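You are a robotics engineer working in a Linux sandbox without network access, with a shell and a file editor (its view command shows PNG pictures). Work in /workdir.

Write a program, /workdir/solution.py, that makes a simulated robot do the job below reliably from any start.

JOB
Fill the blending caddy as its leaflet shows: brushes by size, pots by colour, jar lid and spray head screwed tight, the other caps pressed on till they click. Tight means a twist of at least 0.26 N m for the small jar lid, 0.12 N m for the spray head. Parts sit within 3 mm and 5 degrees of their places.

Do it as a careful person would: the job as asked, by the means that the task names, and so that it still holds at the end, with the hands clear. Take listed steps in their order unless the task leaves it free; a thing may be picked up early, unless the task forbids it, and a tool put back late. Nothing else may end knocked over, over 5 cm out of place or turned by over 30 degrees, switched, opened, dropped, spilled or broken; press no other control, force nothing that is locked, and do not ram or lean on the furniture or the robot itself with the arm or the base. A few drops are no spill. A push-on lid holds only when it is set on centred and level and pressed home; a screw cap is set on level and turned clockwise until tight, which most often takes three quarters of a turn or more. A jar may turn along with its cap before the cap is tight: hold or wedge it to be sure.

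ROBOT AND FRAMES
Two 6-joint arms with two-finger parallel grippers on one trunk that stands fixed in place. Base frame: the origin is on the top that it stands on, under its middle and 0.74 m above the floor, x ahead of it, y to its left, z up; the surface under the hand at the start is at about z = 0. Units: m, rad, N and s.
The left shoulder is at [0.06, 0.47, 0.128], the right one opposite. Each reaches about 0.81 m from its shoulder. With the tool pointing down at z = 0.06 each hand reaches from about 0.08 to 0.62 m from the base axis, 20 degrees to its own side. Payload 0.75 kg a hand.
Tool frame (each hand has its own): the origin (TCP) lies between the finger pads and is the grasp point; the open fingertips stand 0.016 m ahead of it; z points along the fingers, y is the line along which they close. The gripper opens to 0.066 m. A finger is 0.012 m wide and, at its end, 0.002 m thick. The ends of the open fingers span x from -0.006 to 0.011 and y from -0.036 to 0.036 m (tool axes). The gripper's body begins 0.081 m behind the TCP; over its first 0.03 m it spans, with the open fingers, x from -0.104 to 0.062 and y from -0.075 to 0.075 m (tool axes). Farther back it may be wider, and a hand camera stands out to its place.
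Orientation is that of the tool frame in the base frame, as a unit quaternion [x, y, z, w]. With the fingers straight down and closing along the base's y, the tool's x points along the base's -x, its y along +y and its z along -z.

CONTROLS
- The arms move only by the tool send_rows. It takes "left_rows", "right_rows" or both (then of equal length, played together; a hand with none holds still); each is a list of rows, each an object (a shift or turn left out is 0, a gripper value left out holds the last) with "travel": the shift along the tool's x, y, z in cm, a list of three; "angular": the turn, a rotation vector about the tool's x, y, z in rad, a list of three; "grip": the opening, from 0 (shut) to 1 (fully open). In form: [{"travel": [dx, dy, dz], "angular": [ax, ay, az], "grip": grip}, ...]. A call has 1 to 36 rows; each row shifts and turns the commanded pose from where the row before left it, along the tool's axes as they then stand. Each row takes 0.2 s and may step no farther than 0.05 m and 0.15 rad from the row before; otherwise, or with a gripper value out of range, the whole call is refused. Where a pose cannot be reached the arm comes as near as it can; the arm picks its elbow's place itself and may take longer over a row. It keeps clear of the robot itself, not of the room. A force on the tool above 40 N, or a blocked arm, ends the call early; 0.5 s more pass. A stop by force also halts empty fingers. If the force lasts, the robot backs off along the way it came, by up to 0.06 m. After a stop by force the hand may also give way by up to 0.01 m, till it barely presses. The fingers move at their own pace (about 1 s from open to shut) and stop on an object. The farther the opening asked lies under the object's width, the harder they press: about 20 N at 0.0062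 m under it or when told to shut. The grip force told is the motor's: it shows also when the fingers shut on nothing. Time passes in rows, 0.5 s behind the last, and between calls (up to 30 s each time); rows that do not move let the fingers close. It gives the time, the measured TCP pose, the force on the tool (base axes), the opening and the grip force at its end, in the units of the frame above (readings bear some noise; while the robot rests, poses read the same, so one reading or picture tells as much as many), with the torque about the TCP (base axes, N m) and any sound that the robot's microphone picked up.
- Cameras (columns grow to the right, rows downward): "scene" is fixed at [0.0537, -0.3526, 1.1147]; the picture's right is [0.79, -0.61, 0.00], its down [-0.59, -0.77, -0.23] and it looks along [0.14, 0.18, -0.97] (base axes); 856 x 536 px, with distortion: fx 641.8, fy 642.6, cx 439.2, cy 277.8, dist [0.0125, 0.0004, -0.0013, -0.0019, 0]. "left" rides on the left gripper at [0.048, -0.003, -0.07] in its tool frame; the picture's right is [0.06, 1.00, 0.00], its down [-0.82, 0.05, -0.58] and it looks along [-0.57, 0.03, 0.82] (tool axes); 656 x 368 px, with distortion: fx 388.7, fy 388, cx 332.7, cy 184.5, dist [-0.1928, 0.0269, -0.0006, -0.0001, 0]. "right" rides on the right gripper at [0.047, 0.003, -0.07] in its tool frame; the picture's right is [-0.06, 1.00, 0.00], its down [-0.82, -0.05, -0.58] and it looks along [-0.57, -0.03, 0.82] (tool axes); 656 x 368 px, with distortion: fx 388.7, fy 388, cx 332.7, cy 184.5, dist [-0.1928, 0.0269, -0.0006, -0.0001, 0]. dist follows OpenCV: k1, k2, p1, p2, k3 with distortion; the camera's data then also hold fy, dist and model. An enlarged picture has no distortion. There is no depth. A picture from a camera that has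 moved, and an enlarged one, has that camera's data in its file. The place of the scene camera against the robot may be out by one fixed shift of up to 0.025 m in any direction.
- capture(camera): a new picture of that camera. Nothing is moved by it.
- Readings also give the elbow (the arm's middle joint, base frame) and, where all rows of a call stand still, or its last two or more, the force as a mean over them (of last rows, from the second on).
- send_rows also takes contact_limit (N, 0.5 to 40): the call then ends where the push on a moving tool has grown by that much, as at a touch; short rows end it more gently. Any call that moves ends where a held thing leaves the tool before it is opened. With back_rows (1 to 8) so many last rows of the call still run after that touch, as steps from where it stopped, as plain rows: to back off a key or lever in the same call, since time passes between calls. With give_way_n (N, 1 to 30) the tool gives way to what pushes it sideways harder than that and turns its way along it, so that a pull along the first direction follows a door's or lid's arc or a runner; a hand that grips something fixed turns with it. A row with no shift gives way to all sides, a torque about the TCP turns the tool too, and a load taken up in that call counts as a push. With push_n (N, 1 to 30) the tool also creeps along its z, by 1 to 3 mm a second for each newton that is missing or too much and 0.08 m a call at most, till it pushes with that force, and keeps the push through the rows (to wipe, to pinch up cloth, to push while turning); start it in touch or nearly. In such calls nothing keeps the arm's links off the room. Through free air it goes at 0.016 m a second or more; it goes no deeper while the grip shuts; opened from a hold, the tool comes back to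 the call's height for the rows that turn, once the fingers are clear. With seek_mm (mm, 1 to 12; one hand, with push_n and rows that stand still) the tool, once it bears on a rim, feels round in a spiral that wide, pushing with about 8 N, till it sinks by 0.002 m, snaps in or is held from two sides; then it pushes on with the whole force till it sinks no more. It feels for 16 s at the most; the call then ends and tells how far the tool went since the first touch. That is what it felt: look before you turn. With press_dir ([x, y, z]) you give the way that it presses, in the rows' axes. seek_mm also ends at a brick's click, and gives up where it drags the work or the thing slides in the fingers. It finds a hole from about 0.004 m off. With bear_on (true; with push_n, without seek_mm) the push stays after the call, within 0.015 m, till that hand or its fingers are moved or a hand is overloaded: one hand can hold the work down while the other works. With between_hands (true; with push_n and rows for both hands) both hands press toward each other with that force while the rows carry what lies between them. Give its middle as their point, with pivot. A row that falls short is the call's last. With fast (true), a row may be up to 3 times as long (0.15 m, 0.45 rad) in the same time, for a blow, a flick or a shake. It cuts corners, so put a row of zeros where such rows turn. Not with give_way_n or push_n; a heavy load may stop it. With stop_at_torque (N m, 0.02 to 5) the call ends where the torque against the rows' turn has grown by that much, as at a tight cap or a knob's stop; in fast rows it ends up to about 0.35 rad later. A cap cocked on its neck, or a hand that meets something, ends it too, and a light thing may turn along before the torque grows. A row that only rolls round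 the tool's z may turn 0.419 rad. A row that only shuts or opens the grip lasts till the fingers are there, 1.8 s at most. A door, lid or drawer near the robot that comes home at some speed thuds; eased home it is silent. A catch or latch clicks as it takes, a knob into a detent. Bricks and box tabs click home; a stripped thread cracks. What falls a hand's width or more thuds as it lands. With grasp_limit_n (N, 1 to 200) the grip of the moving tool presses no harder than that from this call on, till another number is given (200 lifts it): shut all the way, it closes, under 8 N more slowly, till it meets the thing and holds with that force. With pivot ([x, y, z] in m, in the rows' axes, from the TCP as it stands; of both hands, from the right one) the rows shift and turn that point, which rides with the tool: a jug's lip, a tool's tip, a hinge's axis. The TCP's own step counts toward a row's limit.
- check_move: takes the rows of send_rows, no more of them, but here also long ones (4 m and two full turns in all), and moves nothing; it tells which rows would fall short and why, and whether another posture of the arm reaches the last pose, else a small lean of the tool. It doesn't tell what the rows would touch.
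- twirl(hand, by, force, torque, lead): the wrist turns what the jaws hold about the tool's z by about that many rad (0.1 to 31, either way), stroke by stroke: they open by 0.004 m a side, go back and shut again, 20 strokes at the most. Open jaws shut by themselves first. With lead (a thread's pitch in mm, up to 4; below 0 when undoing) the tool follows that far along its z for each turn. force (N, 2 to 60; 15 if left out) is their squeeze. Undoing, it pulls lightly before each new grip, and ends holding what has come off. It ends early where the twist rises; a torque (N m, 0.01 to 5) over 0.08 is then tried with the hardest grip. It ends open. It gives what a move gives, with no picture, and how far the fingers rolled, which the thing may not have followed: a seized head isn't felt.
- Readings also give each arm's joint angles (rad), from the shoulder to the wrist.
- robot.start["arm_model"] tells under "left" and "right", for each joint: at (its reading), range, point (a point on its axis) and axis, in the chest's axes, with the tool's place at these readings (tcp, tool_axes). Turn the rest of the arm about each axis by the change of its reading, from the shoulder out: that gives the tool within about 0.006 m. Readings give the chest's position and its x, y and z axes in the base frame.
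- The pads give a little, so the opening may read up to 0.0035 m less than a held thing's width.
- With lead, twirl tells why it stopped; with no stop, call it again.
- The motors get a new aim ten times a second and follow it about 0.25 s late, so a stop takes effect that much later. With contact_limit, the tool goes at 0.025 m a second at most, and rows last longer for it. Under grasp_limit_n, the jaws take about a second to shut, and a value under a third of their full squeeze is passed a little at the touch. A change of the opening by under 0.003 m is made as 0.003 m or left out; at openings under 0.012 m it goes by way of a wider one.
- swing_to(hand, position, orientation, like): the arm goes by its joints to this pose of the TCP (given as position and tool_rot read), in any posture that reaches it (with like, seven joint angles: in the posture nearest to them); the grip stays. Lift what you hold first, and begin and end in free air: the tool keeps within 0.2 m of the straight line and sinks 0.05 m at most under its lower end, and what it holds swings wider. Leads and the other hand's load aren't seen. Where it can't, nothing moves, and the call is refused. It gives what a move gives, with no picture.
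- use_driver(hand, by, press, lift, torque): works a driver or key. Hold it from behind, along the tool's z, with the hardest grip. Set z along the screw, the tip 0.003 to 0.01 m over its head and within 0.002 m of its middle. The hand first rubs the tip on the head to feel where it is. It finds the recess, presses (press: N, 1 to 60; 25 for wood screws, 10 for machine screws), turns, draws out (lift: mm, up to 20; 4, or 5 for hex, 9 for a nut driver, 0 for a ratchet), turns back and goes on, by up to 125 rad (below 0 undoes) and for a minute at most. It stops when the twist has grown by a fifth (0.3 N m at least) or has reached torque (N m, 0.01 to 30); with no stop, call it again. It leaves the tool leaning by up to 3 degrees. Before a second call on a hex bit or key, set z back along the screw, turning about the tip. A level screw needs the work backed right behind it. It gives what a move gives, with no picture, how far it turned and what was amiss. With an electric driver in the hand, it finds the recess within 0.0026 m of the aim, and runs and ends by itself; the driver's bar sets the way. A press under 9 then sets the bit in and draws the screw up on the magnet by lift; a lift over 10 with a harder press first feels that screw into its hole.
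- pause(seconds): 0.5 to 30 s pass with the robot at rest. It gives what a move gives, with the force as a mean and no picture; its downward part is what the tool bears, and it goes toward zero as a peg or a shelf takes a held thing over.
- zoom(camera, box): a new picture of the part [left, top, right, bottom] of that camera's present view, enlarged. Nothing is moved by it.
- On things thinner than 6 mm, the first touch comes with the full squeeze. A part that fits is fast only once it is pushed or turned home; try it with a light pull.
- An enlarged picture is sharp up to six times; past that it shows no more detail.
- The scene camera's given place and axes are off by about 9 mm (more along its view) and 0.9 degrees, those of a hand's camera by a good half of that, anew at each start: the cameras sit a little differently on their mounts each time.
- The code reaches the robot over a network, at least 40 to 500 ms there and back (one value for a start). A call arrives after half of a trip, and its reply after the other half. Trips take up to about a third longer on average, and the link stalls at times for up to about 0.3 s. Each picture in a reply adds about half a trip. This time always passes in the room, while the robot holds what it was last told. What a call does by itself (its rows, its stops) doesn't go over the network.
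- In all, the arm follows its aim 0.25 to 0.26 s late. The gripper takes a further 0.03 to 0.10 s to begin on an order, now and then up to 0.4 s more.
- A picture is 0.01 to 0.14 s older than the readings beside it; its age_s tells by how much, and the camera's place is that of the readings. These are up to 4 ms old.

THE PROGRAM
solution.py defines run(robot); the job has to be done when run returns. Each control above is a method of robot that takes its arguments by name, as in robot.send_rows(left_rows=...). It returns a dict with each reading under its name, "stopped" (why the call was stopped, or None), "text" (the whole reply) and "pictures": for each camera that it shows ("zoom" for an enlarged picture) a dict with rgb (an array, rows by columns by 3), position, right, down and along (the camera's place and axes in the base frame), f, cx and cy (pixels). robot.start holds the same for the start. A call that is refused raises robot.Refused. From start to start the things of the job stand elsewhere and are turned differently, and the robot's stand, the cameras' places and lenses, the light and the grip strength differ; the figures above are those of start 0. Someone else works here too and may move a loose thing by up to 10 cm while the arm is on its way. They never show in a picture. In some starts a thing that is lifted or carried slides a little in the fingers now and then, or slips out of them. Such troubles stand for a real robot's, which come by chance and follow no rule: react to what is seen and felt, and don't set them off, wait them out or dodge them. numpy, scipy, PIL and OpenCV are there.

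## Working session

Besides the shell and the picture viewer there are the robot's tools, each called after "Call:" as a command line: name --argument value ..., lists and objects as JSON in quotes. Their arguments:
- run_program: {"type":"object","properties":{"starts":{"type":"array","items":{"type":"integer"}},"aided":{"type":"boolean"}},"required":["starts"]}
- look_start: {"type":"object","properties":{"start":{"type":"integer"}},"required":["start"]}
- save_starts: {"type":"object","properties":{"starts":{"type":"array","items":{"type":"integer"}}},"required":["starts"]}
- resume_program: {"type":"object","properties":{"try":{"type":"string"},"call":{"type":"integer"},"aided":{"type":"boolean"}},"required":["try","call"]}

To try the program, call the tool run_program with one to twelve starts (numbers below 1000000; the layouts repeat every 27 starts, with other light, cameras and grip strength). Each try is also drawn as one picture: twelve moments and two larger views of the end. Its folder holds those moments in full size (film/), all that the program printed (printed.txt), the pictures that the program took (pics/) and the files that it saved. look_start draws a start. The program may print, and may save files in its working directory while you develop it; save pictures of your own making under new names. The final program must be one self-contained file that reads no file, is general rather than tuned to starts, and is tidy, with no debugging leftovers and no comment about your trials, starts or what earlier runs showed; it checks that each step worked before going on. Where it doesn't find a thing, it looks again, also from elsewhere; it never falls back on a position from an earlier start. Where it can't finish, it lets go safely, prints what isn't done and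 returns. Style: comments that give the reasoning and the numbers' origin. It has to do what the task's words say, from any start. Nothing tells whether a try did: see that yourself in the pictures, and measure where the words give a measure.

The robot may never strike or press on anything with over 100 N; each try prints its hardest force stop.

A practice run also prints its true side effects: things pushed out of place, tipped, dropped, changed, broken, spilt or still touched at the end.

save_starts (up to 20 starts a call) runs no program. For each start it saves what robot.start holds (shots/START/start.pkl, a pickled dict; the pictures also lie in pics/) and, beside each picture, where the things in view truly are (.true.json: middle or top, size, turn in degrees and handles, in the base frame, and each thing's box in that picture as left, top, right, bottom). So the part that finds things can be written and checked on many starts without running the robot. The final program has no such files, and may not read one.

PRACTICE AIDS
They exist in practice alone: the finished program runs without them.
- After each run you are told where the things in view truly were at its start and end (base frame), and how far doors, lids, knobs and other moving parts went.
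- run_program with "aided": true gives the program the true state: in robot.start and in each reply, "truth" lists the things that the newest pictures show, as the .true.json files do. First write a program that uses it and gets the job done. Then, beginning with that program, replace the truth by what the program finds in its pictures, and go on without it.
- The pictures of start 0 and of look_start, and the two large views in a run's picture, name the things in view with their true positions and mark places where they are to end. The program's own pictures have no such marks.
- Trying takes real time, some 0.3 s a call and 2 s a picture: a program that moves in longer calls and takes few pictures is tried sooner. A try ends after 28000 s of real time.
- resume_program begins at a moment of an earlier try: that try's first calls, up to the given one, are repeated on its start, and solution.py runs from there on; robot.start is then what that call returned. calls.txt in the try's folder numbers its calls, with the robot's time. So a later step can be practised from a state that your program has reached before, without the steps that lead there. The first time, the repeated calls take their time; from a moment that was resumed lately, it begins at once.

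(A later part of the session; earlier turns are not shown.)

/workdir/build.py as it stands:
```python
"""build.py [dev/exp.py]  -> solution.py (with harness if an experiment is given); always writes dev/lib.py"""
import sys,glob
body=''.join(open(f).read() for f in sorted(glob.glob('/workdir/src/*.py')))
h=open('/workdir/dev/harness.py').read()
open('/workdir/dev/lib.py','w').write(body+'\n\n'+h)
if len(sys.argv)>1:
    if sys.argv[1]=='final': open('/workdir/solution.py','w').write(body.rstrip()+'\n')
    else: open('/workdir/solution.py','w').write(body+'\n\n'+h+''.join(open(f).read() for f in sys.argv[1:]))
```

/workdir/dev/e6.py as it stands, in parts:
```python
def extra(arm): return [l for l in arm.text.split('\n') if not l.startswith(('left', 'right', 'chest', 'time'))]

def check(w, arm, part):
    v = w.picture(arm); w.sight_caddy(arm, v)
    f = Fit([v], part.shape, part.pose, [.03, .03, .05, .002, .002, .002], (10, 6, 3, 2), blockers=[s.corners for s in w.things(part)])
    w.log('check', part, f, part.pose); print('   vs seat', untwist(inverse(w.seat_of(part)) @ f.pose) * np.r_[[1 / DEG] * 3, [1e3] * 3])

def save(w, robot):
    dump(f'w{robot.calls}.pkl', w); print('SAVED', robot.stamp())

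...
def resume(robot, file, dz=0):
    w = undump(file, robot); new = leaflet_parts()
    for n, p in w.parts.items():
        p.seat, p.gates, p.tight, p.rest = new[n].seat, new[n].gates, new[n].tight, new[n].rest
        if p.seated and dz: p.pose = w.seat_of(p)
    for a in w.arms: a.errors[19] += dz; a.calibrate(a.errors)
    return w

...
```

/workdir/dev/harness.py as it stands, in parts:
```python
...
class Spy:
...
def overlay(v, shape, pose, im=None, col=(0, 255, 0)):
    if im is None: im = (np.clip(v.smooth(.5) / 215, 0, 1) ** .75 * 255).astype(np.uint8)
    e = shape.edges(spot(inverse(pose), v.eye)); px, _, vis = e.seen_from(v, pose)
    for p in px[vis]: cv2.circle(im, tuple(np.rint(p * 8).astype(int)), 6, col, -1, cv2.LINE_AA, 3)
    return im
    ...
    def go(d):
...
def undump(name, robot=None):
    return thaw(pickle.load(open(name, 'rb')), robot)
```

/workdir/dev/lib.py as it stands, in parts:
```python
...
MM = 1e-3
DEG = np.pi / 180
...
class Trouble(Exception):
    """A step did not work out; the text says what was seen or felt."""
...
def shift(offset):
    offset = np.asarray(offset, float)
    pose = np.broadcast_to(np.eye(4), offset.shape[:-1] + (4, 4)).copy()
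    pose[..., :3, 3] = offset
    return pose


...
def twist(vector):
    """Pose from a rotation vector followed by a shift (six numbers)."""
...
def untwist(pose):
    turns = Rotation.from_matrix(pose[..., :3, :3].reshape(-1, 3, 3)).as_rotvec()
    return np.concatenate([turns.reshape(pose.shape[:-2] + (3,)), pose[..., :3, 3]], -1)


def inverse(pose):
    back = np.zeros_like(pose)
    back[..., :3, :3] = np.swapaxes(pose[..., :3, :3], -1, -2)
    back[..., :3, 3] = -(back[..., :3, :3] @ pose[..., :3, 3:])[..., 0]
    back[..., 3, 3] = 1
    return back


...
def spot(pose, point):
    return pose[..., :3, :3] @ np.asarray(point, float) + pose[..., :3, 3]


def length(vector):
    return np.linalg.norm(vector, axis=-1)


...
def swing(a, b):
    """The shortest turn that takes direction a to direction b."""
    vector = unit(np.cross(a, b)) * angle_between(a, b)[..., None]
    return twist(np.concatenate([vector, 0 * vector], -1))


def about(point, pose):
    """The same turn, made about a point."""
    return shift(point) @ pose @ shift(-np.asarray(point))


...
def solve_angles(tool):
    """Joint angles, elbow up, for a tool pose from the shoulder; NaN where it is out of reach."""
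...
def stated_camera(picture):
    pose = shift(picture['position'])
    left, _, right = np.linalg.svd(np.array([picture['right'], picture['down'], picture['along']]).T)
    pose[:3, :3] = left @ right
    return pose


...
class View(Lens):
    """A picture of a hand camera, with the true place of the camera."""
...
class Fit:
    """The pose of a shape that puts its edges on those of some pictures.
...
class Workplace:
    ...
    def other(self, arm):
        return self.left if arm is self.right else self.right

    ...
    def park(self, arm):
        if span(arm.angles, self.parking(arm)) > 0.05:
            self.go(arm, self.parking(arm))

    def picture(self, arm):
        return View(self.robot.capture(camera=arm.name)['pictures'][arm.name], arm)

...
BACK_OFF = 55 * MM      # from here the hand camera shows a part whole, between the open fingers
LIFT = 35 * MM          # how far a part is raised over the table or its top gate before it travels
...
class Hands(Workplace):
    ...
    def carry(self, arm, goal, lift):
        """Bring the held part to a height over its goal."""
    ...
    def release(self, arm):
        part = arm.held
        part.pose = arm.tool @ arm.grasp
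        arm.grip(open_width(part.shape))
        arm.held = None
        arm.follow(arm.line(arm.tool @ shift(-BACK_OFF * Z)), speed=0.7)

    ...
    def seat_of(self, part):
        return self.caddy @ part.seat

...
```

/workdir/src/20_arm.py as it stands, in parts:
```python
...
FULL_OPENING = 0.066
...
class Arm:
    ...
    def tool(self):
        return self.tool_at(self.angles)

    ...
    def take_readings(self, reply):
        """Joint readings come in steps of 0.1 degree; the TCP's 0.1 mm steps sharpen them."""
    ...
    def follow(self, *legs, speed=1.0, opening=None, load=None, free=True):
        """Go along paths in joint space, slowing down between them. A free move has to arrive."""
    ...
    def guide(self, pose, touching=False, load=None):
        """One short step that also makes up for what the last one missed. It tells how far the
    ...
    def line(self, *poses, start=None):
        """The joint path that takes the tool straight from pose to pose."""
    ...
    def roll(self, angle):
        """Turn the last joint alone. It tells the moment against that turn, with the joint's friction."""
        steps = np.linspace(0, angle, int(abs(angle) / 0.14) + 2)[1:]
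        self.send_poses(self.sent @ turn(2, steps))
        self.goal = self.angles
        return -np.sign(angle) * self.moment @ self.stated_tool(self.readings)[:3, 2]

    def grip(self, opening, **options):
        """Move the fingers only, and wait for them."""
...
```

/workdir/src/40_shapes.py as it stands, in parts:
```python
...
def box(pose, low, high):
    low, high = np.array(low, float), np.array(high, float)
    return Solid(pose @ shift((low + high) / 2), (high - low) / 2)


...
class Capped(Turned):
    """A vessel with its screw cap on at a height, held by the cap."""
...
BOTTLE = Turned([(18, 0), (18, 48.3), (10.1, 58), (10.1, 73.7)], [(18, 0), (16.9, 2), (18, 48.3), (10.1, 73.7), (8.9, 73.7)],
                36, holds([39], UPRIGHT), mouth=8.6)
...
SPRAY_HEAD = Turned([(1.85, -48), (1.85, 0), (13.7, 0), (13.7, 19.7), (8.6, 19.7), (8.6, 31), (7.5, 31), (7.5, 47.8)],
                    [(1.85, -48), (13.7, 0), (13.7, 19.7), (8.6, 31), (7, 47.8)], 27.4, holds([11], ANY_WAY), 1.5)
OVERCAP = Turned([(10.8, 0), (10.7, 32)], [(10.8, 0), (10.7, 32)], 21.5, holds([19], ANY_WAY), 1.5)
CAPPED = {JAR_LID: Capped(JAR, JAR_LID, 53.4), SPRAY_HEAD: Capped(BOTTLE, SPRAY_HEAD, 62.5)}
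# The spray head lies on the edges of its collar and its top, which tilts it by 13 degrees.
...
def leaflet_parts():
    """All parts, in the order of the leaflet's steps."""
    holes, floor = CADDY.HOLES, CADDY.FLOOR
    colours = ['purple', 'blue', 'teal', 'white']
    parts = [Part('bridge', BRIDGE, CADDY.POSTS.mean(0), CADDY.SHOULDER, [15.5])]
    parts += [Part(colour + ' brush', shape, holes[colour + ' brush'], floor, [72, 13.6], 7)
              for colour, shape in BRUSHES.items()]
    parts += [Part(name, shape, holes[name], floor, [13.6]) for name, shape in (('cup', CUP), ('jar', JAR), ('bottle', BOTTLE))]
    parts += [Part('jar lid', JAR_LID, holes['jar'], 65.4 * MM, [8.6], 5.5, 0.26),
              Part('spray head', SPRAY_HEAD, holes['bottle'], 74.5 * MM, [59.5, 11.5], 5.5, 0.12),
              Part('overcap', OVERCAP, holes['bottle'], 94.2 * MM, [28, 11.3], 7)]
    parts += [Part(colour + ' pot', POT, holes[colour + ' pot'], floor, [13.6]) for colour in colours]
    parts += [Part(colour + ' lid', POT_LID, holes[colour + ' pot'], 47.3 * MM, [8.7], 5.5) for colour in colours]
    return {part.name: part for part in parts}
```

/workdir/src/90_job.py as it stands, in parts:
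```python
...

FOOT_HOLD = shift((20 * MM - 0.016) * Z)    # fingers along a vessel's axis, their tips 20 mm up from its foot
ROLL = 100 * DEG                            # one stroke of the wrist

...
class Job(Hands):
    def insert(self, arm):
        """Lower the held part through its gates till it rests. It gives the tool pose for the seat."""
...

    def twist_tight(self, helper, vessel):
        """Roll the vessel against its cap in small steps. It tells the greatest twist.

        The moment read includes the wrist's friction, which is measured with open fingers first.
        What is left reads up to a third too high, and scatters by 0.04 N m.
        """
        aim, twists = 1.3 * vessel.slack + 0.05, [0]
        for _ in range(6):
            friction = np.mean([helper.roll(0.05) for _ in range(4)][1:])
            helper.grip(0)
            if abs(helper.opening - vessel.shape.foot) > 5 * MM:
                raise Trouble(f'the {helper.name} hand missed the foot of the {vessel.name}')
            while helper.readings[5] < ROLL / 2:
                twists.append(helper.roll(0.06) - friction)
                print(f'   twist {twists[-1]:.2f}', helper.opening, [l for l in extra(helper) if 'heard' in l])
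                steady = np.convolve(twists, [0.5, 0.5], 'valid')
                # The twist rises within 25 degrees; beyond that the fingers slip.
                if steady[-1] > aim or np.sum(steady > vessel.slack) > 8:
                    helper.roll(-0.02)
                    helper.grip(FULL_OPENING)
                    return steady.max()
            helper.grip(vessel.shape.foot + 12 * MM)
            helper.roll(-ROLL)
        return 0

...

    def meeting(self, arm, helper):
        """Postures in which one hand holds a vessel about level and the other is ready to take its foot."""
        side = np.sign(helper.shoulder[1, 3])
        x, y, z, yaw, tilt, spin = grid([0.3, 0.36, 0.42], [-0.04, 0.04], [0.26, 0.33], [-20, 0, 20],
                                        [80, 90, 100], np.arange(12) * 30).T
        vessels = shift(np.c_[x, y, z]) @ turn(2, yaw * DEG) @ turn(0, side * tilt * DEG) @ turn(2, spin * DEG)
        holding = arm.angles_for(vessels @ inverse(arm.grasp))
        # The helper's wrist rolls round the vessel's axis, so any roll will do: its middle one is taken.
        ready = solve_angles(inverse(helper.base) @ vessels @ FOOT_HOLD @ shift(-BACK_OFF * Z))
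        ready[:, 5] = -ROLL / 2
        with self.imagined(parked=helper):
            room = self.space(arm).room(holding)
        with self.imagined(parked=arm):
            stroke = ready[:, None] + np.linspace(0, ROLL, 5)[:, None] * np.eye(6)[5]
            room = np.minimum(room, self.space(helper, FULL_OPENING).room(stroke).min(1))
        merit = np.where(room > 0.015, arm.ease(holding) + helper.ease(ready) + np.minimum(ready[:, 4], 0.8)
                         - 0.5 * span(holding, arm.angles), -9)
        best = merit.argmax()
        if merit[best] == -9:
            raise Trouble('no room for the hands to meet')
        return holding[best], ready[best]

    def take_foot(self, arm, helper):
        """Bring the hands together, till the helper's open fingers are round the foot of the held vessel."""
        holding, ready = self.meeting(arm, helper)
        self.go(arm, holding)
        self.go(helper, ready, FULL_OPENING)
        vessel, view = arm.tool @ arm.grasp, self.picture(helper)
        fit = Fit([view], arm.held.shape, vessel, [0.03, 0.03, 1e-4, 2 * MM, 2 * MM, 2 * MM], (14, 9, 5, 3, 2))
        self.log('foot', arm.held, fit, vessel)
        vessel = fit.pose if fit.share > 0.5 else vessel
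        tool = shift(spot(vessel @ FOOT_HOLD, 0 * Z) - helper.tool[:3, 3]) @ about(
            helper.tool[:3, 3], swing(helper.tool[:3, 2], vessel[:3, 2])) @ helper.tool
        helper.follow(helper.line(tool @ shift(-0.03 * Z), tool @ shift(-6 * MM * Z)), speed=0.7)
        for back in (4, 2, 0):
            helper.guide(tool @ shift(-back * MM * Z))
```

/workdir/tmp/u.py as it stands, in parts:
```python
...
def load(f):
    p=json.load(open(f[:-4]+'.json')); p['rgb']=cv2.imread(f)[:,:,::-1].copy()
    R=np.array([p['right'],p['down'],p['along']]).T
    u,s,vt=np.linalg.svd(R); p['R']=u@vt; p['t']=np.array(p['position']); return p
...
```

View /workdir/tmp/m.png

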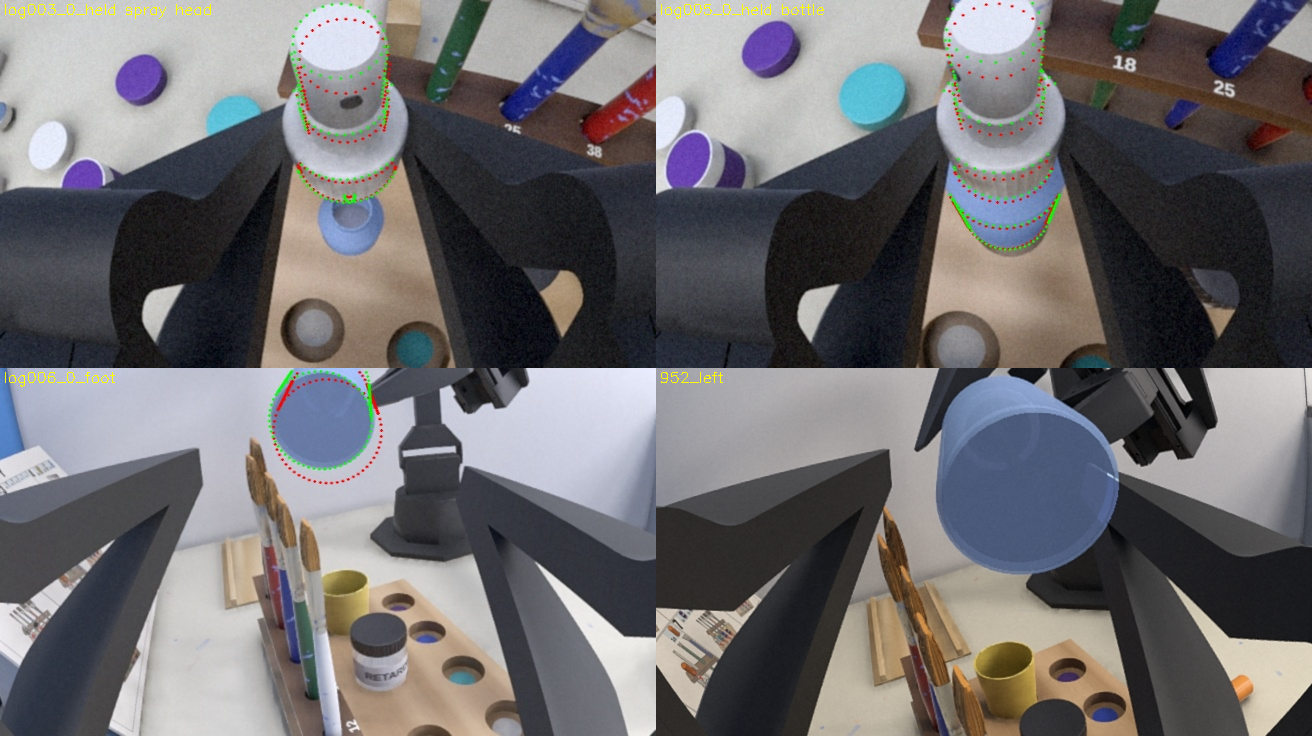

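```bash
cd /workdir; cat > dev/e9.py <<'E'
def run(robot):
    robot = Spy(robot, 681); w = resume(robot, '/workdir/runs/036_start0/w681.pkl'); P = w.parts
    try:
        arm, helper = w.right, w.left
        f = np.mean([helper.roll(.05) for i in range(3)][1:]); w.picture(helper); helper.grip(0); w.picture(arm)
        for k in range(6):
            out = []
            for i in range(5):
                t = helper.roll(.1) - f; arm.take_readings(robot.last); out.append((round(t, 2), round(arm.moment @ helper.tool[:3, 2], 2), arm.opening * 1e3))
            print(np.array(out).T, helper.force); w.picture(arm)
        w.picture(helper)
    except Exception: traceback.print_exc()
E
python3 build.py dev/e6.py dev/e9.py
```

```text
(no output)
```

Call:
resume_program --try "036_start0" --call 681

```text
start 0: the program ran to its end; ended at 1381 s after 43 calls; force stops 0; side effects: kit bottle is still touched; kit pump is still touched; picture: runs/037_start0/film.png
truly, at the start (base frame, m): blending caddy middle [0.295, -0.17, 0.045], turned -90.0 degrees; white paint pot middle [0.265, 0.032, 0.022], turned -83.0 degrees; teal paint pot middle [0.208, 0.104, 0.022], turned -146.0 degrees; blue paint pot middle [0.17, 0.043, 0.022], turned -89.0 degrees; purple paint pot middle [0.282, 0.102, 0.022], turned -91.0 degrees; small mist bottle middle [0.459, 0.052, 0.037], turned -173.0 degrees; small retarder jar middle [0.407, 0.203, 0.031], turned -96.0 degrees; rinse cup middle [0.477, -0.259, 0.033], turned -83.0 degrees; brush bridge middle [0.345, -0.355, 0.005], turned 0.0 degrees; white blending brush middle [0.343, -0.514, 0.018], turned 88.0 degrees; green blending brush middle [0.348, -0.411, 0.019], turned 88.0 degrees; blue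 blending brush middle [0.341, -0.621, 0.02], turned 88.0 degrees; red blending brush middle [0.351, -0.465, 0.021], turned 88.0 degrees; black blending brush middle [0.349, -0.569, 0.021], turned 88.0 degrees; white pot lid middle [0.309, 0.18, 0.006], turned -82.0 degrees; teal pot lid middle [0.357, 0.02, 0.006], turned -90.0 degrees
truly, at the end (base frame, m): blending caddy middle [0.295, -0.17, 0.045], turned -90.0 degrees; white paint pot middle [0.265, 0.032, 0.022], turned -83.0 degrees; teal paint pot middle [0.208, 0.104, 0.022], turned -146.0 degrees; blue paint pot middle [0.17, 0.043, 0.022], turned -89.0 degrees; purple paint pot middle [0.282, 0.102, 0.022], turned -91.0 degrees; small mist bottle middle [0.346, -0.083, 0.276], turned -16.0 degrees; small retarder jar middle [0.297, -0.17, 0.043], turned -166.0 degrees; rinse cup middle [0.298, -0.26, 0.045], turned -23.0 degrees; brush bridge middle [0.37, -0.17, 0.079], turned -90.0 degrees; white blending brush middle [0.368, -0.076, 0.116], turned 90.0 degrees; green blending brush middle [0.369, -0.112, 0.117], turned 90.0 degrees; blue blending brush middle [0.369, -0.157, 0.119], turned 89.0 degrees; red blending brush middle [0.37, -0.206, 0.122], turned 91.0 degrees; black blending brush middle [0.366, -0.259, 0.124], turned 90.0 degrees; white pot lid middle [0.309, 0.18, 0.006], turned -82.0 degrees; teal pot lid middle [0.357, 0.02, 0.006], turned -90.0 degrees
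[[ 0.06  0.11  0.08  0.07  0.07]
 [-0.08 -0.04 -0.1  -0.07 -0.08]
 [25.5  25.5  25.5  25.5  25.5 ]] [ 1.9 -0.4 -0.7]
[[ 0.07  0.06  0.15  0.09  0.08]
 [-0.1  -0.06 -0.05 -0.08 -0.01]
 [25.5  25.7  25.7  25.7  25.7 ]] [ 2.8 -1.3  0.1]
[[ 0.08  0.18  0.19  0.08  0.04]
 [-0.01 -0.02  0.08  0.08 -0.  ]
 [25.7  25.7  25.7  25.7  25.7 ]] [ 0.2  0.8 -0.6]
[[ 0.06  0.07  0.12  0.06  0.05]
 [ 0.04  0.12  0.14  0.09  0.11]
 [25.7  25.7  25.7  25.5  25.5 ]] [ 4.9 -4.1  0.4]
[[ 0.07  0.05  0.11  0.1   0.04]
 [ 0.12  0.13  0.11  0.06  0.08]
 [25.5  25.5  25.5  25.5  25.5 ]] [-1.2  1.5 -0.1]
[[ 0.03 -0.    0.09  0.12  0.04]
 [ 0.12  0.13  0.09  0.12  0.13]
 [25.5  25.3  25.5  25.5  25.3 ]] [ 3.  -1.7  0.3]
```

```bash
cd /workdir; cat > tmp/bright.py <<'E'
import sys, cv2, numpy as np
out, cols, w = sys.argv[1], int(sys.argv[2]), int(sys.argv[3]); box = eval(sys.argv[4]); ims=[]
for f in sys.argv[5:]:
    im=cv2.imread(f).astype(np.float32)
    if box: im=im[box[1]:box[3], box[0]:box[2]]
    im=(np.clip(im/np.percentile(im,99),0,1)**.8*255).astype(np.uint8); im=cv2.resize(im,(w,int(im.shape[0]*w/im.shape[1])),interpolation=cv2.INTER_AREA if w<im.shape[1] else cv2.INTER_CUBIC)
    cv2.putText(im,f.split('/')[-1][:-4],(2,12),0,.4,(0,255,255)); ims.append(im)
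h=max(i.shape[0] for i in ims); ims=[np.pad(i,((0,h-i.shape[0]),(0,0),(0,0))) for i in ims]
while len(ims)%cols: ims.append(ims[0]*0)
cv2.imwrite(out,np.vstack([np.hstack(ims[i:i+cols]) for i in range(0,len(ims),cols)]))
E
python3 tmp/bright.py tmp/m.png 5 220 "(200,0,480,300)" runs/037_start0/pics/*.png
```

```text
(no output)
```

View /workdir/tmp/m.png

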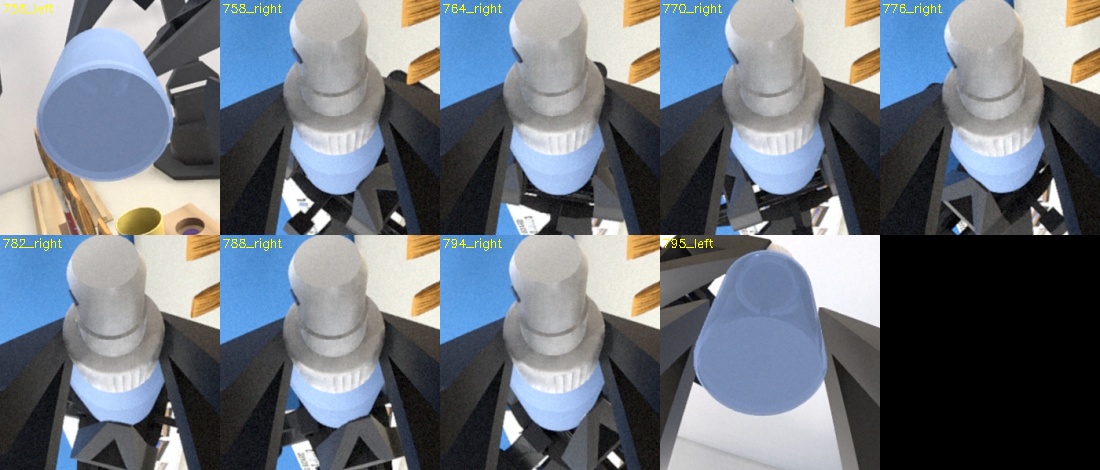

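```bash
cd /workdir; python3 - <<'E'
p='src/90_job.py'; s=open(p).read()
a=s.index("    def twist_tight(self"); b=s.index("    def meeting(self")
s=s[:a]+s[b:]
a=s.index("    def take_foot(self")
s=s[:a]+'''    def centre_on_foot(self, helper, vessel, pose):
        """Look at the vessel's foot and put the open fingers round it, along its axis."""
        fit = Fit([self.picture(helper)], vessel.shape, pose, [0.03, 0.03, 1e-4, 2 * MM, 2 * MM, 2 * MM], (14, 9, 5, 3, 2))
        self.log('foot', vessel, fit, pose)
        pose, now = fit.pose if fit.share > 0.5 else pose, helper.tool
        tool = shift(spot(pose, FOOT_HOLD) - now[:3, 3]) @ about(now[:3, 3], swing(now[:3, 2], pose[:3, 2])) @ now
        if length((tool - now)[:3, 3]) > 0.02:
            helper.follow(helper.line(tool @ shift(-0.03 * Z), tool @ shift(-6 * MM * Z)), speed=0.7)
            helper.guide(tool @ shift(-3 * MM * Z))
        helper.guide(tool)
        helper.guide(tool)
        return pose

    def twist_tight(self, arm, helper):
        """Roll the held vessel against its cap in steps. It tells the greatest lasting twist.

        The moment read includes the wrist's friction, which is measured with open fingers first.
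        A running thread bumps every 30 degrees, so only a twist that lasts that long counts.
        """
        vessel, pose, best = arm.held, arm.tool @ arm.grasp, 0
        for _ in range(6):
            pose = self.centre_on_foot(helper, vessel, pose)
            friction = np.mean([helper.roll(0.06) for _ in range(3)][1:])
            helper.grip(0)
            if abs(helper.opening - vessel.shape.foot) > 5 * MM:
                raise Trouble(f'the {helper.name} hand missed the foot of the {vessel.name}')
            twists = [0] * 4
            while helper.readings[5] < ROLL / 2 and best < vessel.slack + 0.15:
                twists.append(helper.roll(0.14) - friction)
                best = max(best, np.median(twists[-4:]))
            print('   twist', round(friction, 2), np.round(twists[4:], 2), helper.opening, [l for l in extra(helper) if 'heard' in l])
            self.picture(arm)
            helper.roll(-0.03)
            helper.grip(FULL_OPENING)
            if best > vessel.slack + 0.15:
                break
            helper.roll(-ROLL / 2 - helper.readings[5])
        return best

    def tighten(self, arm):
        """A vessel turns along in its well long before its cap is tight, so the other hand takes it."""
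        helper, vessel = self.other(arm), arm.held
        holding, ready = self.meeting(arm, helper)
        self.go(arm, holding)
        self.go(helper, ready, FULL_OPENING)
        reached = self.twist_tight(arm, helper)
        helper.follow(helper.line(helper.tool @ shift(-BACK_OFF * Z)), speed=0.7)
        self.park(helper)
        # The twist read is up to a fifth too high.
        if reached < 1.2 * vessel.slack:
            raise Trouble(f'the cap of the {vessel.name} does not get tight')
        vessel.slack = 0
'''
s=s.replace("FOOT_HOLD = shift((20 * MM - 0.016) * Z)    # fingers along a vessel's axis, their tips 20 mm up from its foot","FOOT_HOLD = 4 * MM * Z     # the TCP on a vessel's axis when the fingertips reach 20 mm up from its foot")
s=s.replace("vessels @ FOOT_HOLD @ shift(-BACK_OFF * Z))","vessels @ shift(FOOT_HOLD - BACK_OFF * Z))")
s=s.replace("ROLL = 100 * DEG                            #","ROLL = 130 * DEG           #")
open(p,'w').write(s)
p='src/40_shapes.py'; s=open(p).read()
s=s.replace("74.5 * MM, [59.5, 11.5], 5.5, 0.12)","69 * MM, [65, 17], 6.5, 0.12)").replace("94.2 * MM, [28, 11.3], 7)","88.7 * MM, [28, 11.3], 7)")
s=s.replace("Capped(BOTTLE, SPRAY_HEAD, 62.5)","Capped(BOTTLE, SPRAY_HEAD, 58.5)")
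open(p,'w').write(s)
E
cat > dev/e9.py <<'E'
def run(robot):
    robot = Spy(robot, 674); w = resume(robot, '/workdir/runs/036_start0/w674.pkl'); P = w.parts
    try:
        arm = w.right; b = arm.held; b.slack = .25; arm.grasp = arm.grasp @ shift(4 * MM * Z); arm.hold = shift(-4 * MM * Z) @ arm.hold
        try: w.tighten(arm)
        except Trouble as t: print(t)
        save(w, robot)
        w.carry(arm, w.seat_of(b), b.gates[0] + LIFT); w.insert(arm); w.release(arm); b.seated = True; b.pose = w.seat_of(b); check(w, arm, b); save(w, robot)
    except Exception: traceback.print_exc()
E
python3 build.py dev/e6.py dev/e9.py
```

```text
(no output)
```

Call:
resume_program --try "036_start0" --call 674

```text
start 0: the program ran to its end; ended at 1504 s after 118 calls; force stops 0; side effects: none; picture: runs/038_start0/film.png
truly, at the start (base frame, m): blending caddy middle [0.295, -0.17, 0.045], turned -90.0 degrees; white paint pot middle [0.265, 0.032, 0.022], turned -83.0 degrees; teal paint pot middle [0.208, 0.104, 0.022], turned -146.0 degrees; blue paint pot middle [0.17, 0.043, 0.022], turned -89.0 degrees; purple paint pot middle [0.282, 0.102, 0.022], turned -91.0 degrees; small mist bottle middle [0.459, 0.052, 0.037], turned -173.0 degrees; small retarder jar middle [0.407, 0.203, 0.031], turned -96.0 degrees; rinse cup middle [0.477, -0.259, 0.033], turned -83.0 degrees; brush bridge middle [0.345, -0.355, 0.005], turned 0.0 degrees; white blending brush middle [0.343, -0.514, 0.018], turned 88.0 degrees; green blending brush middle [0.348, -0.411, 0.019], turned 88.0 degrees; blue blending brush middle [0.341, -0.621, 0.02], turned 88.0 degrees; red blending brush middle [0.351, -0.465, 0.021], turned 88.0 degrees; black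 blending brush middle [0.349, -0.569, 0.021], turned 88.0 degrees; white pot lid middle [0.309, 0.18, 0.006], turned -82.0 degrees; teal pot lid middle [0.357, 0.02, 0.006], turned -90.0 degrees
truly, at the end (base frame, m): blending caddy middle [0.295, -0.17, 0.045], turned -90.0 degrees; white paint pot middle [0.265, 0.032, 0.022], turned -83.0 degrees; teal paint pot middle [0.208, 0.104, 0.022], turned -146.0 degrees; blue paint pot middle [0.17, 0.043, 0.022], turned -89.0 degrees; purple paint pot middle [0.282, 0.102, 0.022], turned -91.0 degrees; small mist bottle middle [0.297, -0.081, 0.049], turned -152.0 degrees; small retarder jar middle [0.297, -0.17, 0.043], turned -166.0 degrees; rinse cup middle [0.298, -0.259, 0.045], turned -23.0 degrees; brush bridge middle [0.37, -0.17, 0.079], turned -90.0 degrees; white blending brush middle [0.368, -0.076, 0.116], turned 90.0 degrees; green blending brush middle [0.369, -0.112, 0.117], turned 90.0 degrees; blue blending brush middle [0.369, -0.157, 0.119], turned 90.0 degrees; red blending brush middle [0.37, -0.206, 0.122], turned 91.0 degrees; black blending brush middle [0.366, -0.259, 0.124], turned 90.0 degrees; white pot lid middle [0.309, 0.18, 0.006], turned -82.0 degrees; teal pot lid middle [0.357, 0.02, 0.006], turned -90.0 degrees
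09  0.08  0.06  0.11] 0.0345 []
  [1] foot bottle: 40/144 moved [0.6 4.3 0.9] turned [-1.7  0.3 -2.1]
   twist 0.09 [0.08 0.12 0.1  0.09 0.08 0.09 0.21 0.15 0.25 0.22 0.18 0.17 0.31 0.2  0.09] 0.0326 []
  [2] foot bottle: 31/136 moved [0.4 3.3 2.6] turned [ 1.6 -0.6 -2. ]
   twist 0.11 [0.08 0.14 0.04 0.04 0.15 0.14 0.05 0.13 0.26 0.28 0.28 0.2  0.12 0.06 0.3 ] 0.0257 []
the left arm was stopped: stopped in row 1 (left hand): the held thing left the tool; the commanded pose is now the measured one
SAVED [c755 p6 sim 1437 real 109 wait 108]
  [3] held bottle : 96/176 moved [-2.6 -2.5 -1.1] turned [-2.5  1.9 -0.6]
  [4] caddy : 33/34 moved [-0.2 -0.2  0. ] turned [-0. -0. -0.]
   at 20.6: lag -4.1 [-5.1721 -1.2401] [-2.6 -7.6  0.6]
   at 18.6: lag -1.7 [-3.9541  0.0945] [-1.5 -6.3  2.1]
   at 16.6: lag -0.2 [-2.1585  1.5185] [-0.5 -1.9  3.8]
   at 14.6: lag -0.7 [-1.7584  0.8553] [0.6 1.3 2.6]
   at 12.6: lag -0.8 [-0.924   0.1993] [-1.9 -0.6  4.3]
   at 10.6: lag 0.9 [-0.0026  0.0429] [-1.5  1.1  6.3]
   at 8.6: lag 2.6 [0.9567 0.3258] [-1.7 -4.3  6.2]
   at 6.6: lag 4.4 [1.5984 0.5054] [-1.6 -5.   5.6]
   rests at 0.01104664534806215
   seek None ['the right tool went since the first touch: [0.0024, -0.0003, -0.0017]']
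   at 7.9: lag 5.7 [11.6966 -0.8965] [ 1.4  8.2 -4.7]
   rests now at 0.013629520170438588
BLOCKED
  [5] held bottle : 111/161 moved [-8.4 -0.2  2.7] turned [0.5 6.7 1.1]
  [6] caddy : 31/31 moved [0.6 0.3 0. ] turned [-0.  -0.   0.2]
   at 20.6: lag 0.1 [ 1.1253 -0.5585] [1.1 0.2 3.6]
   at 18.6: lag -0.3 [0.3335 0.3388] [1.4 0.2 3.8]
   at 16.6: lag 0.6 [ 0.2111 -0.0128] [-0.6  2.   2.1]
   at 14.6: lag 1.3 [-0.8205  0.1837] [-0.1  1.5  4.3]
   at 12.6: lag 0.7 [-0.6844 -0.0444] [-0.6  1.1  2.8]
   at 10.6: lag 1.6 [-0.6618  0.0389] [-1.1  0.2  3.7]
   at 8.6: lag 0.3 [1.1148 0.0955] [-1.2  2.1  1.9]
   at 6.6: lag 1.1 [1.0825 0.1359] [ 0.5 -0.5  3.1]
   at 4.6: lag 0.3 [ 0.8198 -0.1693] [0.6 0.4 3.4]
   at 2.6: lag 1.5 [ 0.7206 -0.3283] [-0.5  0.4  3.4]
   at 0.6: lag 2.0 [ 0.482  -0.4376] [ 0.7 -1.1  2.3]
   at -1.4: lag 1.8 [ 0.5848 -0.3994] [0.  0.4 3.6]
   at -3.4: lag 2.0 [ 0.7054 -0.7183] [ 0.8 -1.9  5.2]
   at -5.4: lag 3.9 [ 1.19   -0.0593] [-0.3  0.3  7.7]
   rests at -0.0014913755637791723
  [7] caddy : 85/88 moved [ 0.2 -0.1 -0. ] turned [0.  0.  0.1]
  [8] check bottle: 125/175 moved [-0.2 -0.2 -1.4] turned [ 0.  -0.2 -0. ]
   vs seat [ 0.163   0.0163 -0.0002  0.1791 -0.2167 -1.41  ]
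SAVED [c792 p9 sim 1503 real 174 wait 172]
```

```bash
cd /workdir; grep -v '^   at ' runs/038_start0/printed.txt | cut -c1-200 | head -24; python3 tmp/bright.py tmp/m.png 6 200 "(200,0,480,300)" runs/038_start0/pics/*.png
```

```text
  [0] foot bottle: 70/112 moved [ 0.2 -2.9  1.2] turned [ 6.3 -1.4  4.4]
   twist 0.14 [-0.08  0.02  0.03  0.12  0.06 -0.01  0.11  0.06  0.13  0.13  0.09  0.1   0.09  0.08  0.06  0.11] 0.0345 []
  [1] foot bottle: 40/144 moved [0.6 4.3 0.9] turned [-1.7  0.3 -2.1]
   twist 0.09 [0.08 0.12 0.1  0.09 0.08 0.09 0.21 0.15 0.25 0.22 0.18 0.17 0.31 0.2  0.09] 0.0326 []
  [2] foot bottle: 31/136 moved [0.4 3.3 2.6] turned [ 1.6 -0.6 -2. ]
   twist 0.11 [0.08 0.14 0.04 0.04 0.15 0.14 0.05 0.13 0.26 0.28 0.28 0.2  0.12 0.06 0.3 ] 0.0257 []
the left arm was stopped: stopped in row 1 (left hand): the held thing left the tool; the commanded pose is now the measured one
SAVED [c755 p6 sim 1437 real 109 wait 108]
  [3] held bottle : 96/176 moved [-2.6 -2.5 -1.1] turned [-2.5  1.9 -0.6]
  [4] caddy : 33/34 moved [-0.2 -0.2  0. ] turned [-0. -0. -0.]
   rests at 0.01104664534806215
   seek None ['the right tool went since the first touch: [0.0024, -0.0003, -0.0017]']
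   rests now at 0.013629520170438588
BLOCKED
  [5] held bottle : 111/161 moved [-8.4 -0.2  2.7] turned [0.5 6.7 1.1]
  [6] caddy : 31/31 moved [0.6 0.3 0. ] turned [-0.  -0.   0.2]
   rests at -0.0014913755637791723
  [7] caddy : 85/88 moved [ 0.2 -0.1 -0. ] turned [0.  0.  0.1]
  [8] check bottle: 125/175 moved [-0.2 -0.2 -1.4] turned [ 0.  -0.2 -0. ]
   vs seat [ 0.163   0.0163 -0.0002  0.1791 -0.2167 -1.41  ]
SAVED [c792 p9 sim 1503 real 174 wait 172]
```

View /workdir/tmp/m.png

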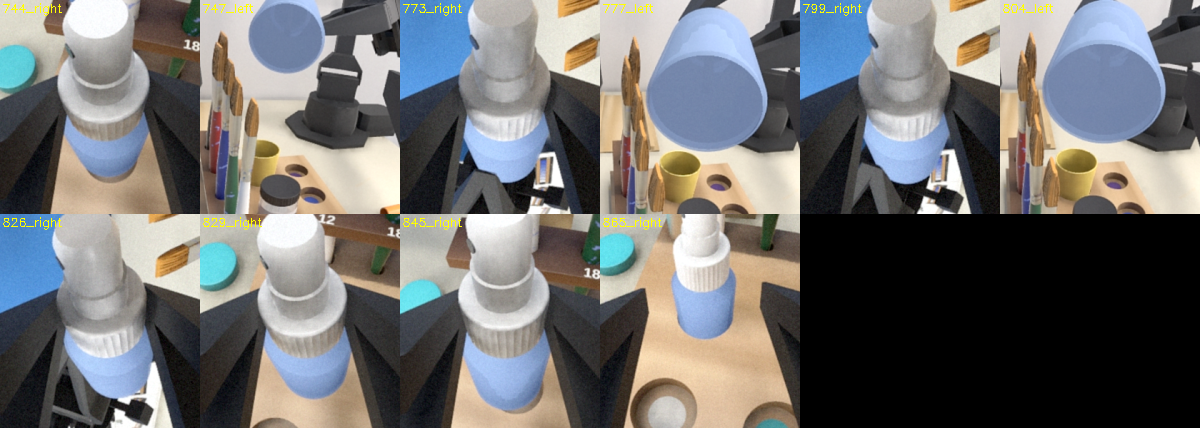

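```bash
cd /workdir; cat >> dev/harness.py <<'E'


def view_from(path, arm, opening=.066):
    import json
    j = json.load(open(path[:-4] + '.json')); j['rgb'] = cv2.imread(path)[:, :, ::-1]
    keep = arm.readings, arm.opening
    arm.readings = solve_angles(inverse(arm.shoulder) @ stated_camera(j) @ inverse(arm.stated_mount)); arm.opening = opening
    v = View(j, arm); arm.readings, arm.opening = keep
    return v
E
sed -i "s/    dump(f'w{robot.calls}.pkl', w); print('SAVED', robot.stamp())/    dump(f'w{robot.calls}.pkl', w); dump('fits.pkl', FITS); print('SAVED', robot.stamp())/" dev/e6.py
python3 build.py; cat > tmp/f1.py <<'E'
import sys; sys.path.insert(0,'dev')
from lib import *
w=undump('runs/036_start0/w681.pkl'); arm,h=w.right,w.left; b=arm.held
pose=arm.tool@arm.grasp@shift(4*MM*Z)
import glob
fs=['runs/036_start0/pics/'+os.path.basename(f) for f in sorted(glob.glob('runs/036_start0/pics/*left.png'))[:1]]+['runs/037_start0/pics/755_left.png','runs/038_start0/pics/747_left.png','runs/038_start0/pics/777_left.png']
ims=[]
for f in fs:
    v=view_from(f,h)
    fit=Fit([v],b.shape,pose,[.008,.008,1e-4,3*MM,3*MM,3*MM],(25,14,9,5,3,2))
    print(f,fit.count,len(fit.hits),untwist(inverse(pose)@fit.pose)*np.r_[[1/DEG]*3,[1e3]*3], (inverse(v.tool)@fit.pose)[:3,2:].T.round(4))
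    ims.append(overlay(v,b.shape,fit.pose,overlay(v,b.shape,pose,col=(255,0,0)))[:230,180:480,::-1])
cv2.imwrite('tmp/m.png',cv2.resize(np.hstack(ims),None,fx=1.2,fy=1.2))
E
python3 tmp/f1.py
```

```text
runs/036_start0/pics/746_left.png 66.51530069193808 109 [ 0.0931  0.0109  0.     -1.7711 -2.007   7.2012] [[ 0.0085 -0.0046  1.    ]
 [ 0.0024 -0.0039  0.0647]]Traceback (most recent call last):
  File "/workdir/tmp/f1.py", line 9, in <module>
    v=view_from(f,h)
  File "/workdir/dev/lib.py", line 1876, in view_from
    j = json.load(open(path[:-4] + '.json')); j['rgb'] = cv2.imread(path)[:, :, ::-1]
                  ~~~~^^^^^^^^^^^^^^^^^^^^^
FileNotFoundError: [Errno 2] No such file or directory: 'runs/037_start0/pics/755_left.json'
```

View /workdir/tmp/m.png

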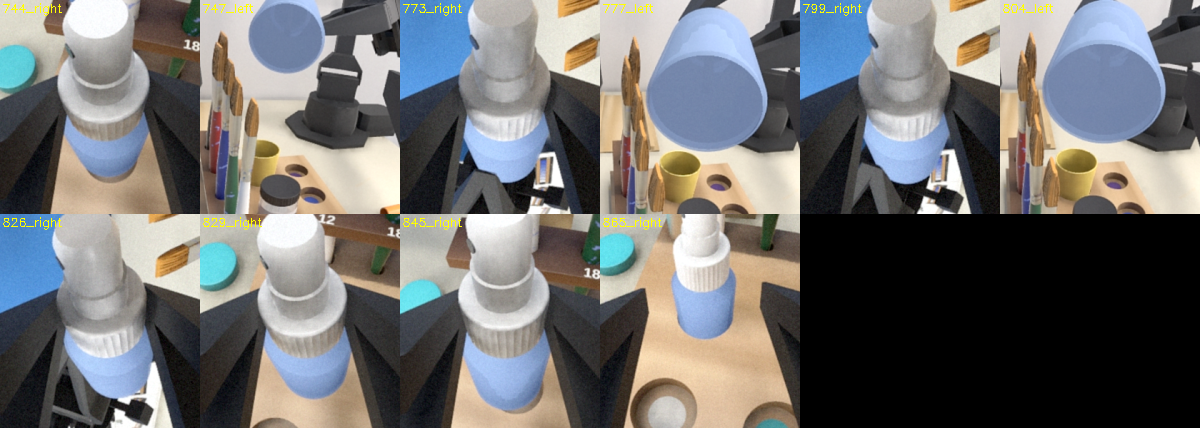

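```bash
cd /workdir; ls runs/037_start0/pics | head -3; sed -i "s#'runs/037_start0/pics/755_left.png'#sorted(glob.glob('runs/037_start0/pics/*left.png'))[0]#" tmp/f1.py; python3 tmp/f1.py && echo ok
```

```text
756_left.json
756_left.png
758_right.json
runs/036_start0/pics/746_left.png 66.51530069193808 109 [ 0.0931  0.0109  0.     -1.7711 -2.007   7.2012] [[ 0.0085 -0.0046  1.    ]
 [ 0.0024 -0.0039  0.0647]]
runs/037_start0/pics/756_left.png 74.70910193288552 134 [-0.588   0.903   0.0053  0.2566 -4.4603  3.1859] [[-0.066  -0.023   0.9976]
 [-0.0004  0.0011 -0.0041]]
runs/038_start0/pics/747_left.png 71.34184928226264 109 [ 0.2169 -0.1148  0.0001 -2.483   0.111   3.5984] [[ 0.0124 -0.007   0.9999]
 [ 0.0029 -0.0043  0.0615]]
runs/038_start0/pics/777_left.png 78.43831533182325 139 [-0.3777 -0.3943  0.0002  3.019  -4.4903  1.1291] [[ 0.0923  0.0801  0.9925]
 [ 0.0001  0.0035 -0.0001]]
ok
```

View /workdir/tmp/m.png

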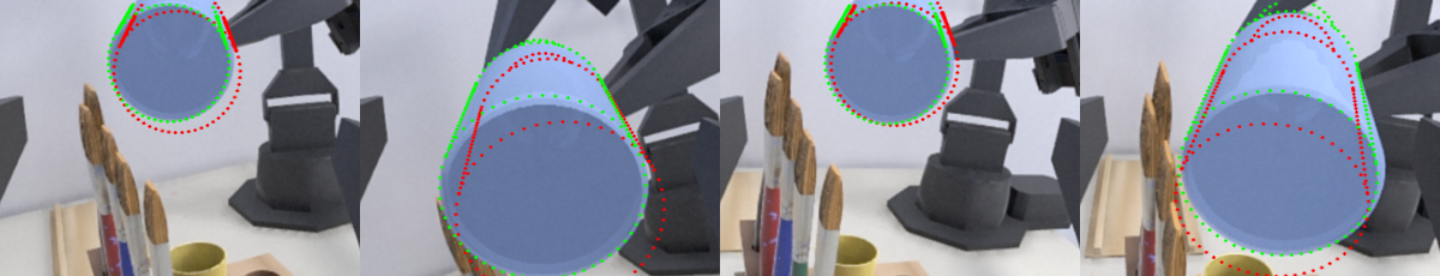

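```bash
cd /workdir; python3 - <<'E'
p='src/90_job.py'; s=open(p).read()
s=s.replace("[0.03, 0.03, 1e-4, 2 * MM, 2 * MM, 2 * MM], (14, 9, 5, 3, 2))","[0.004, 0.004, 1e-4, 3 * MM, 3 * MM, 2 * MM],\n                  (25, 14, 9, 5, 3, 2))")
s=s.replace("pose, now = fit.pose if fit.share > 0.5 else pose, helper.tool","pose, now = fit.pose if fit.share > 0.4 else pose, helper.tool")
s=s.replace("swing(now[:3, 2], pose[:3, 2])) @ now\n        if length","swing(now[:3, 2], pose[:3, 2])) @ now\n        tool = tool @ shift(-MM * X)    # a little toward the middle of the pads\n        if length")
open(p,'w').write(s)
E
python3 build.py dev/e6.py dev/e9.py
```

```text
(no output)
```

Call:
resume_program --try "036_start0" --call 674

```text
start 0: the program ran to its end; ended at 1561 s after 155 calls; force stops 0; side effects: none; picture: runs/039_start0/film.png
truly, at the start (base frame, m): blending caddy middle [0.295, -0.17, 0.045], turned -90.0 degrees; white paint pot middle [0.265, 0.032, 0.022], turned -83.0 degrees; teal paint pot middle [0.208, 0.104, 0.022], turned -146.0 degrees; blue paint pot middle [0.17, 0.043, 0.022], turned -89.0 degrees; purple paint pot middle [0.282, 0.102, 0.022], turned -91.0 degrees; small mist bottle middle [0.459, 0.052, 0.037], turned -173.0 degrees; small retarder jar middle [0.407, 0.203, 0.031], turned -96.0 degrees; rinse cup middle [0.477, -0.259, 0.033], turned -83.0 degrees; brush bridge middle [0.345, -0.355, 0.005], turned 0.0 degrees; white blending brush middle [0.343, -0.514, 0.018], turned 88.0 degrees; green blending brush middle [0.348, -0.411, 0.019], turned 88.0 degrees; blue blending brush middle [0.341, -0.621, 0.02], turned 88.0 degrees; red blending brush middle [0.351, -0.465, 0.021], turned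 88.0 degrees; black blending brush middle [0.349, -0.569, 0.021], turned 88.0 degrees; white pot lid middle [0.309, 0.18, 0.006], turned -82.0 degrees; teal pot lid middle [0.357, 0.02, 0.006], turned -90.0 degrees
truly, at the end (base frame, m): blending caddy middle [0.295, -0.17, 0.045], turned -90.0 degrees; white paint pot middle [0.265, 0.032, 0.022], turned -83.0 degrees; teal paint pot middle [0.208, 0.104, 0.022], turned -146.0 degrees; blue paint pot middle [0.17, 0.043, 0.022], turned -89.0 degrees; purple paint pot middle [0.282, 0.102, 0.022], turned -91.0 degrees; small mist bottle middle [0.31, -0.076, 0.054], turned 1.0 degrees; small retarder jar middle [0.297, -0.17, 0.043], turned -166.0 degrees; rinse cup middle [0.298, -0.26, 0.045], turned -23.0 degrees; brush bridge middle [0.37, -0.17, 0.079], turned -90.0 degrees; white blending brush middle [0.371, -0.074, 0.116], turned 90.0 degrees; green blending brush middle [0.369, -0.112, 0.117], turned 90.0 degrees; blue blending brush middle [0.369, -0.157, 0.119], turned 90.0 degrees; red blending brush middle [0.37, -0.206, 0.122], turned 91.0 degrees; black blending brush middle [0.366, -0.259, 0.124], turned 90.0 degrees; white pot lid middle [0.309, 0.18, 0.006], turned -82.0 degrees; teal pot lid middle [0.357, 0.02, 0.006], turned -90.0 degrees
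9 0.08 0.05 0.12 0.08 0.1  0.05 0.16 0.13 0.06] 0.0343 []
  [2] foot bottle: 75/139 moved [-1.1 -1.4  1.9] turned [-0.1  0.1  0.1]
   twist 0.1 [0.06 0.06 0.15 0.11 0.1  0.17 0.17 0.19 0.2  0.28 0.31 0.24 0.36 0.43 0.33 0.41] 0.0341 []
  [3] foot bottle: 55/137 moved [-6.1  2.5  2.1] turned [ 0.2 -0.   0.3]
   twist 0.14 [0.3  0.35 0.36 0.37 0.34 0.33 0.31 0.33 0.36 0.34 0.32 0.36 0.24 0.36 0.34] 0.0343 []
  [4] foot bottle: 22/138 moved [ 4.2 14.7  5. ] turned [-0.1  0.1  0.1]
the left arm was stopped: stopped in row 2 (left hand): the held thing left the tool; the commanded pose is now the measured one
SAVED [c794 p9 sim 1495 real 175 wait 174]
  [5] held bottle : 55/130 moved [-21.3  -4.8   0.2] turned [-2.3 10.9  0.5]
  [6] caddy : 10/18 moved [0.2 0.1 0.1] turned [ 0.  -0.   0.1]
   at 20.6: lag -0.1 [ 2.1178 -1.7419] [-0.2 -5.   1.6]
   at 18.6: lag -1.3 [ 0.6131 -0.6665] [-0.6 -5.8  1.7]
   at 16.6: lag -0.5 [ 0.2467 -1.3609] [1.  2.8 1.9]
   at 14.6: lag -0.3 [ 0.0006 -0.8826] [-0.9 -6.5  2.5]
   at 12.6: lag 1.1 [0.5835 1.522 ] [-0.3 -0.6  3.4]
   at 10.6: lag 3.1 [0.779  1.6303] [1.6 3.2 6. ]
   at 8.6: lag 5.1 [0.9071 1.2218] [-0.5 -1.   7.8]
   rests at 0.013652213766145983
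   seek None ['the right tool went since the first touch: [-0.0022, -0.0005, -0.0015]']
   at 9.7: lag 2.2 [-1.8219  1.4568] [-1.1 -7.2  1.8]
   at 7.7: lag 4.0 [-1.6332  1.6838] [0.1 0.3 6. ]
   rests now at 0.011725180675941738
BLOCKED
  [7] held bottle : 114/163 moved [ 2.2  0.3 -5.7] turned [  2.5 -10.6  -0.3]
  [8] caddy : 0/15 moved [ 0. -0.  0.] turned [0. 0. 0.]
   at 20.6: lag 0.1 [-1.1187  1.5219] [-1.1  1.5  3.3]
   at 18.6: lag -0.2 [-0.7295  0.2767] [-1.2  1.1  4.3]
   at 16.6: lag -0.5 [-0.8236 -0.4397] [-1.5 -3.3  2. ]
   at 14.6: lag -0.2 [-0.0408  0.0649] [-0.3 -0.6  2.1]
   at 12.6: lag -1.6 [-0.6042 -0.7885] [-1.4 -2.3  2.7]
   at 10.6: lag 0.2 [-0.654  -0.5328] [-1.   0.   2.5]
   at 8.6: lag 0.6 [0.1627 0.3396] [0.2 1.5 3. ]
   at 6.6: lag -0.1 [ 0.2834 -0.0215] [0.6 2.  3.3]
   at 4.6: lag 0.0 [0.1447 0.2191] [-2.3 -7.9  2. ]
   at 2.6: lag 0.9 [0.8279 1.3746] [-0.9 -0.8  3.2]
   at 0.6: lag 2.7 [0.7921 1.1556] [ 0.1 -0.6  4.4]
   at -1.4: lag 4.6 [1.2166 1.1372] [-0.2  0.3  7.8]
   rests at 0.0031568029306701453
  [9] caddy : 78/79 moved [ 0.2  0.  -0.1] turned [ 0. -0.  0.]
  [10] check bottle: 54/216 moved [-1.9 -2.2  4.7] turned [-1.6 -0.9 -0. ]
   vs seat [ 0.8682 -1.5978 -0.0096  2.2107 -1.866   4.7136]
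SAVED [c829 p12 sim 1560 real 237 wait 235]
```

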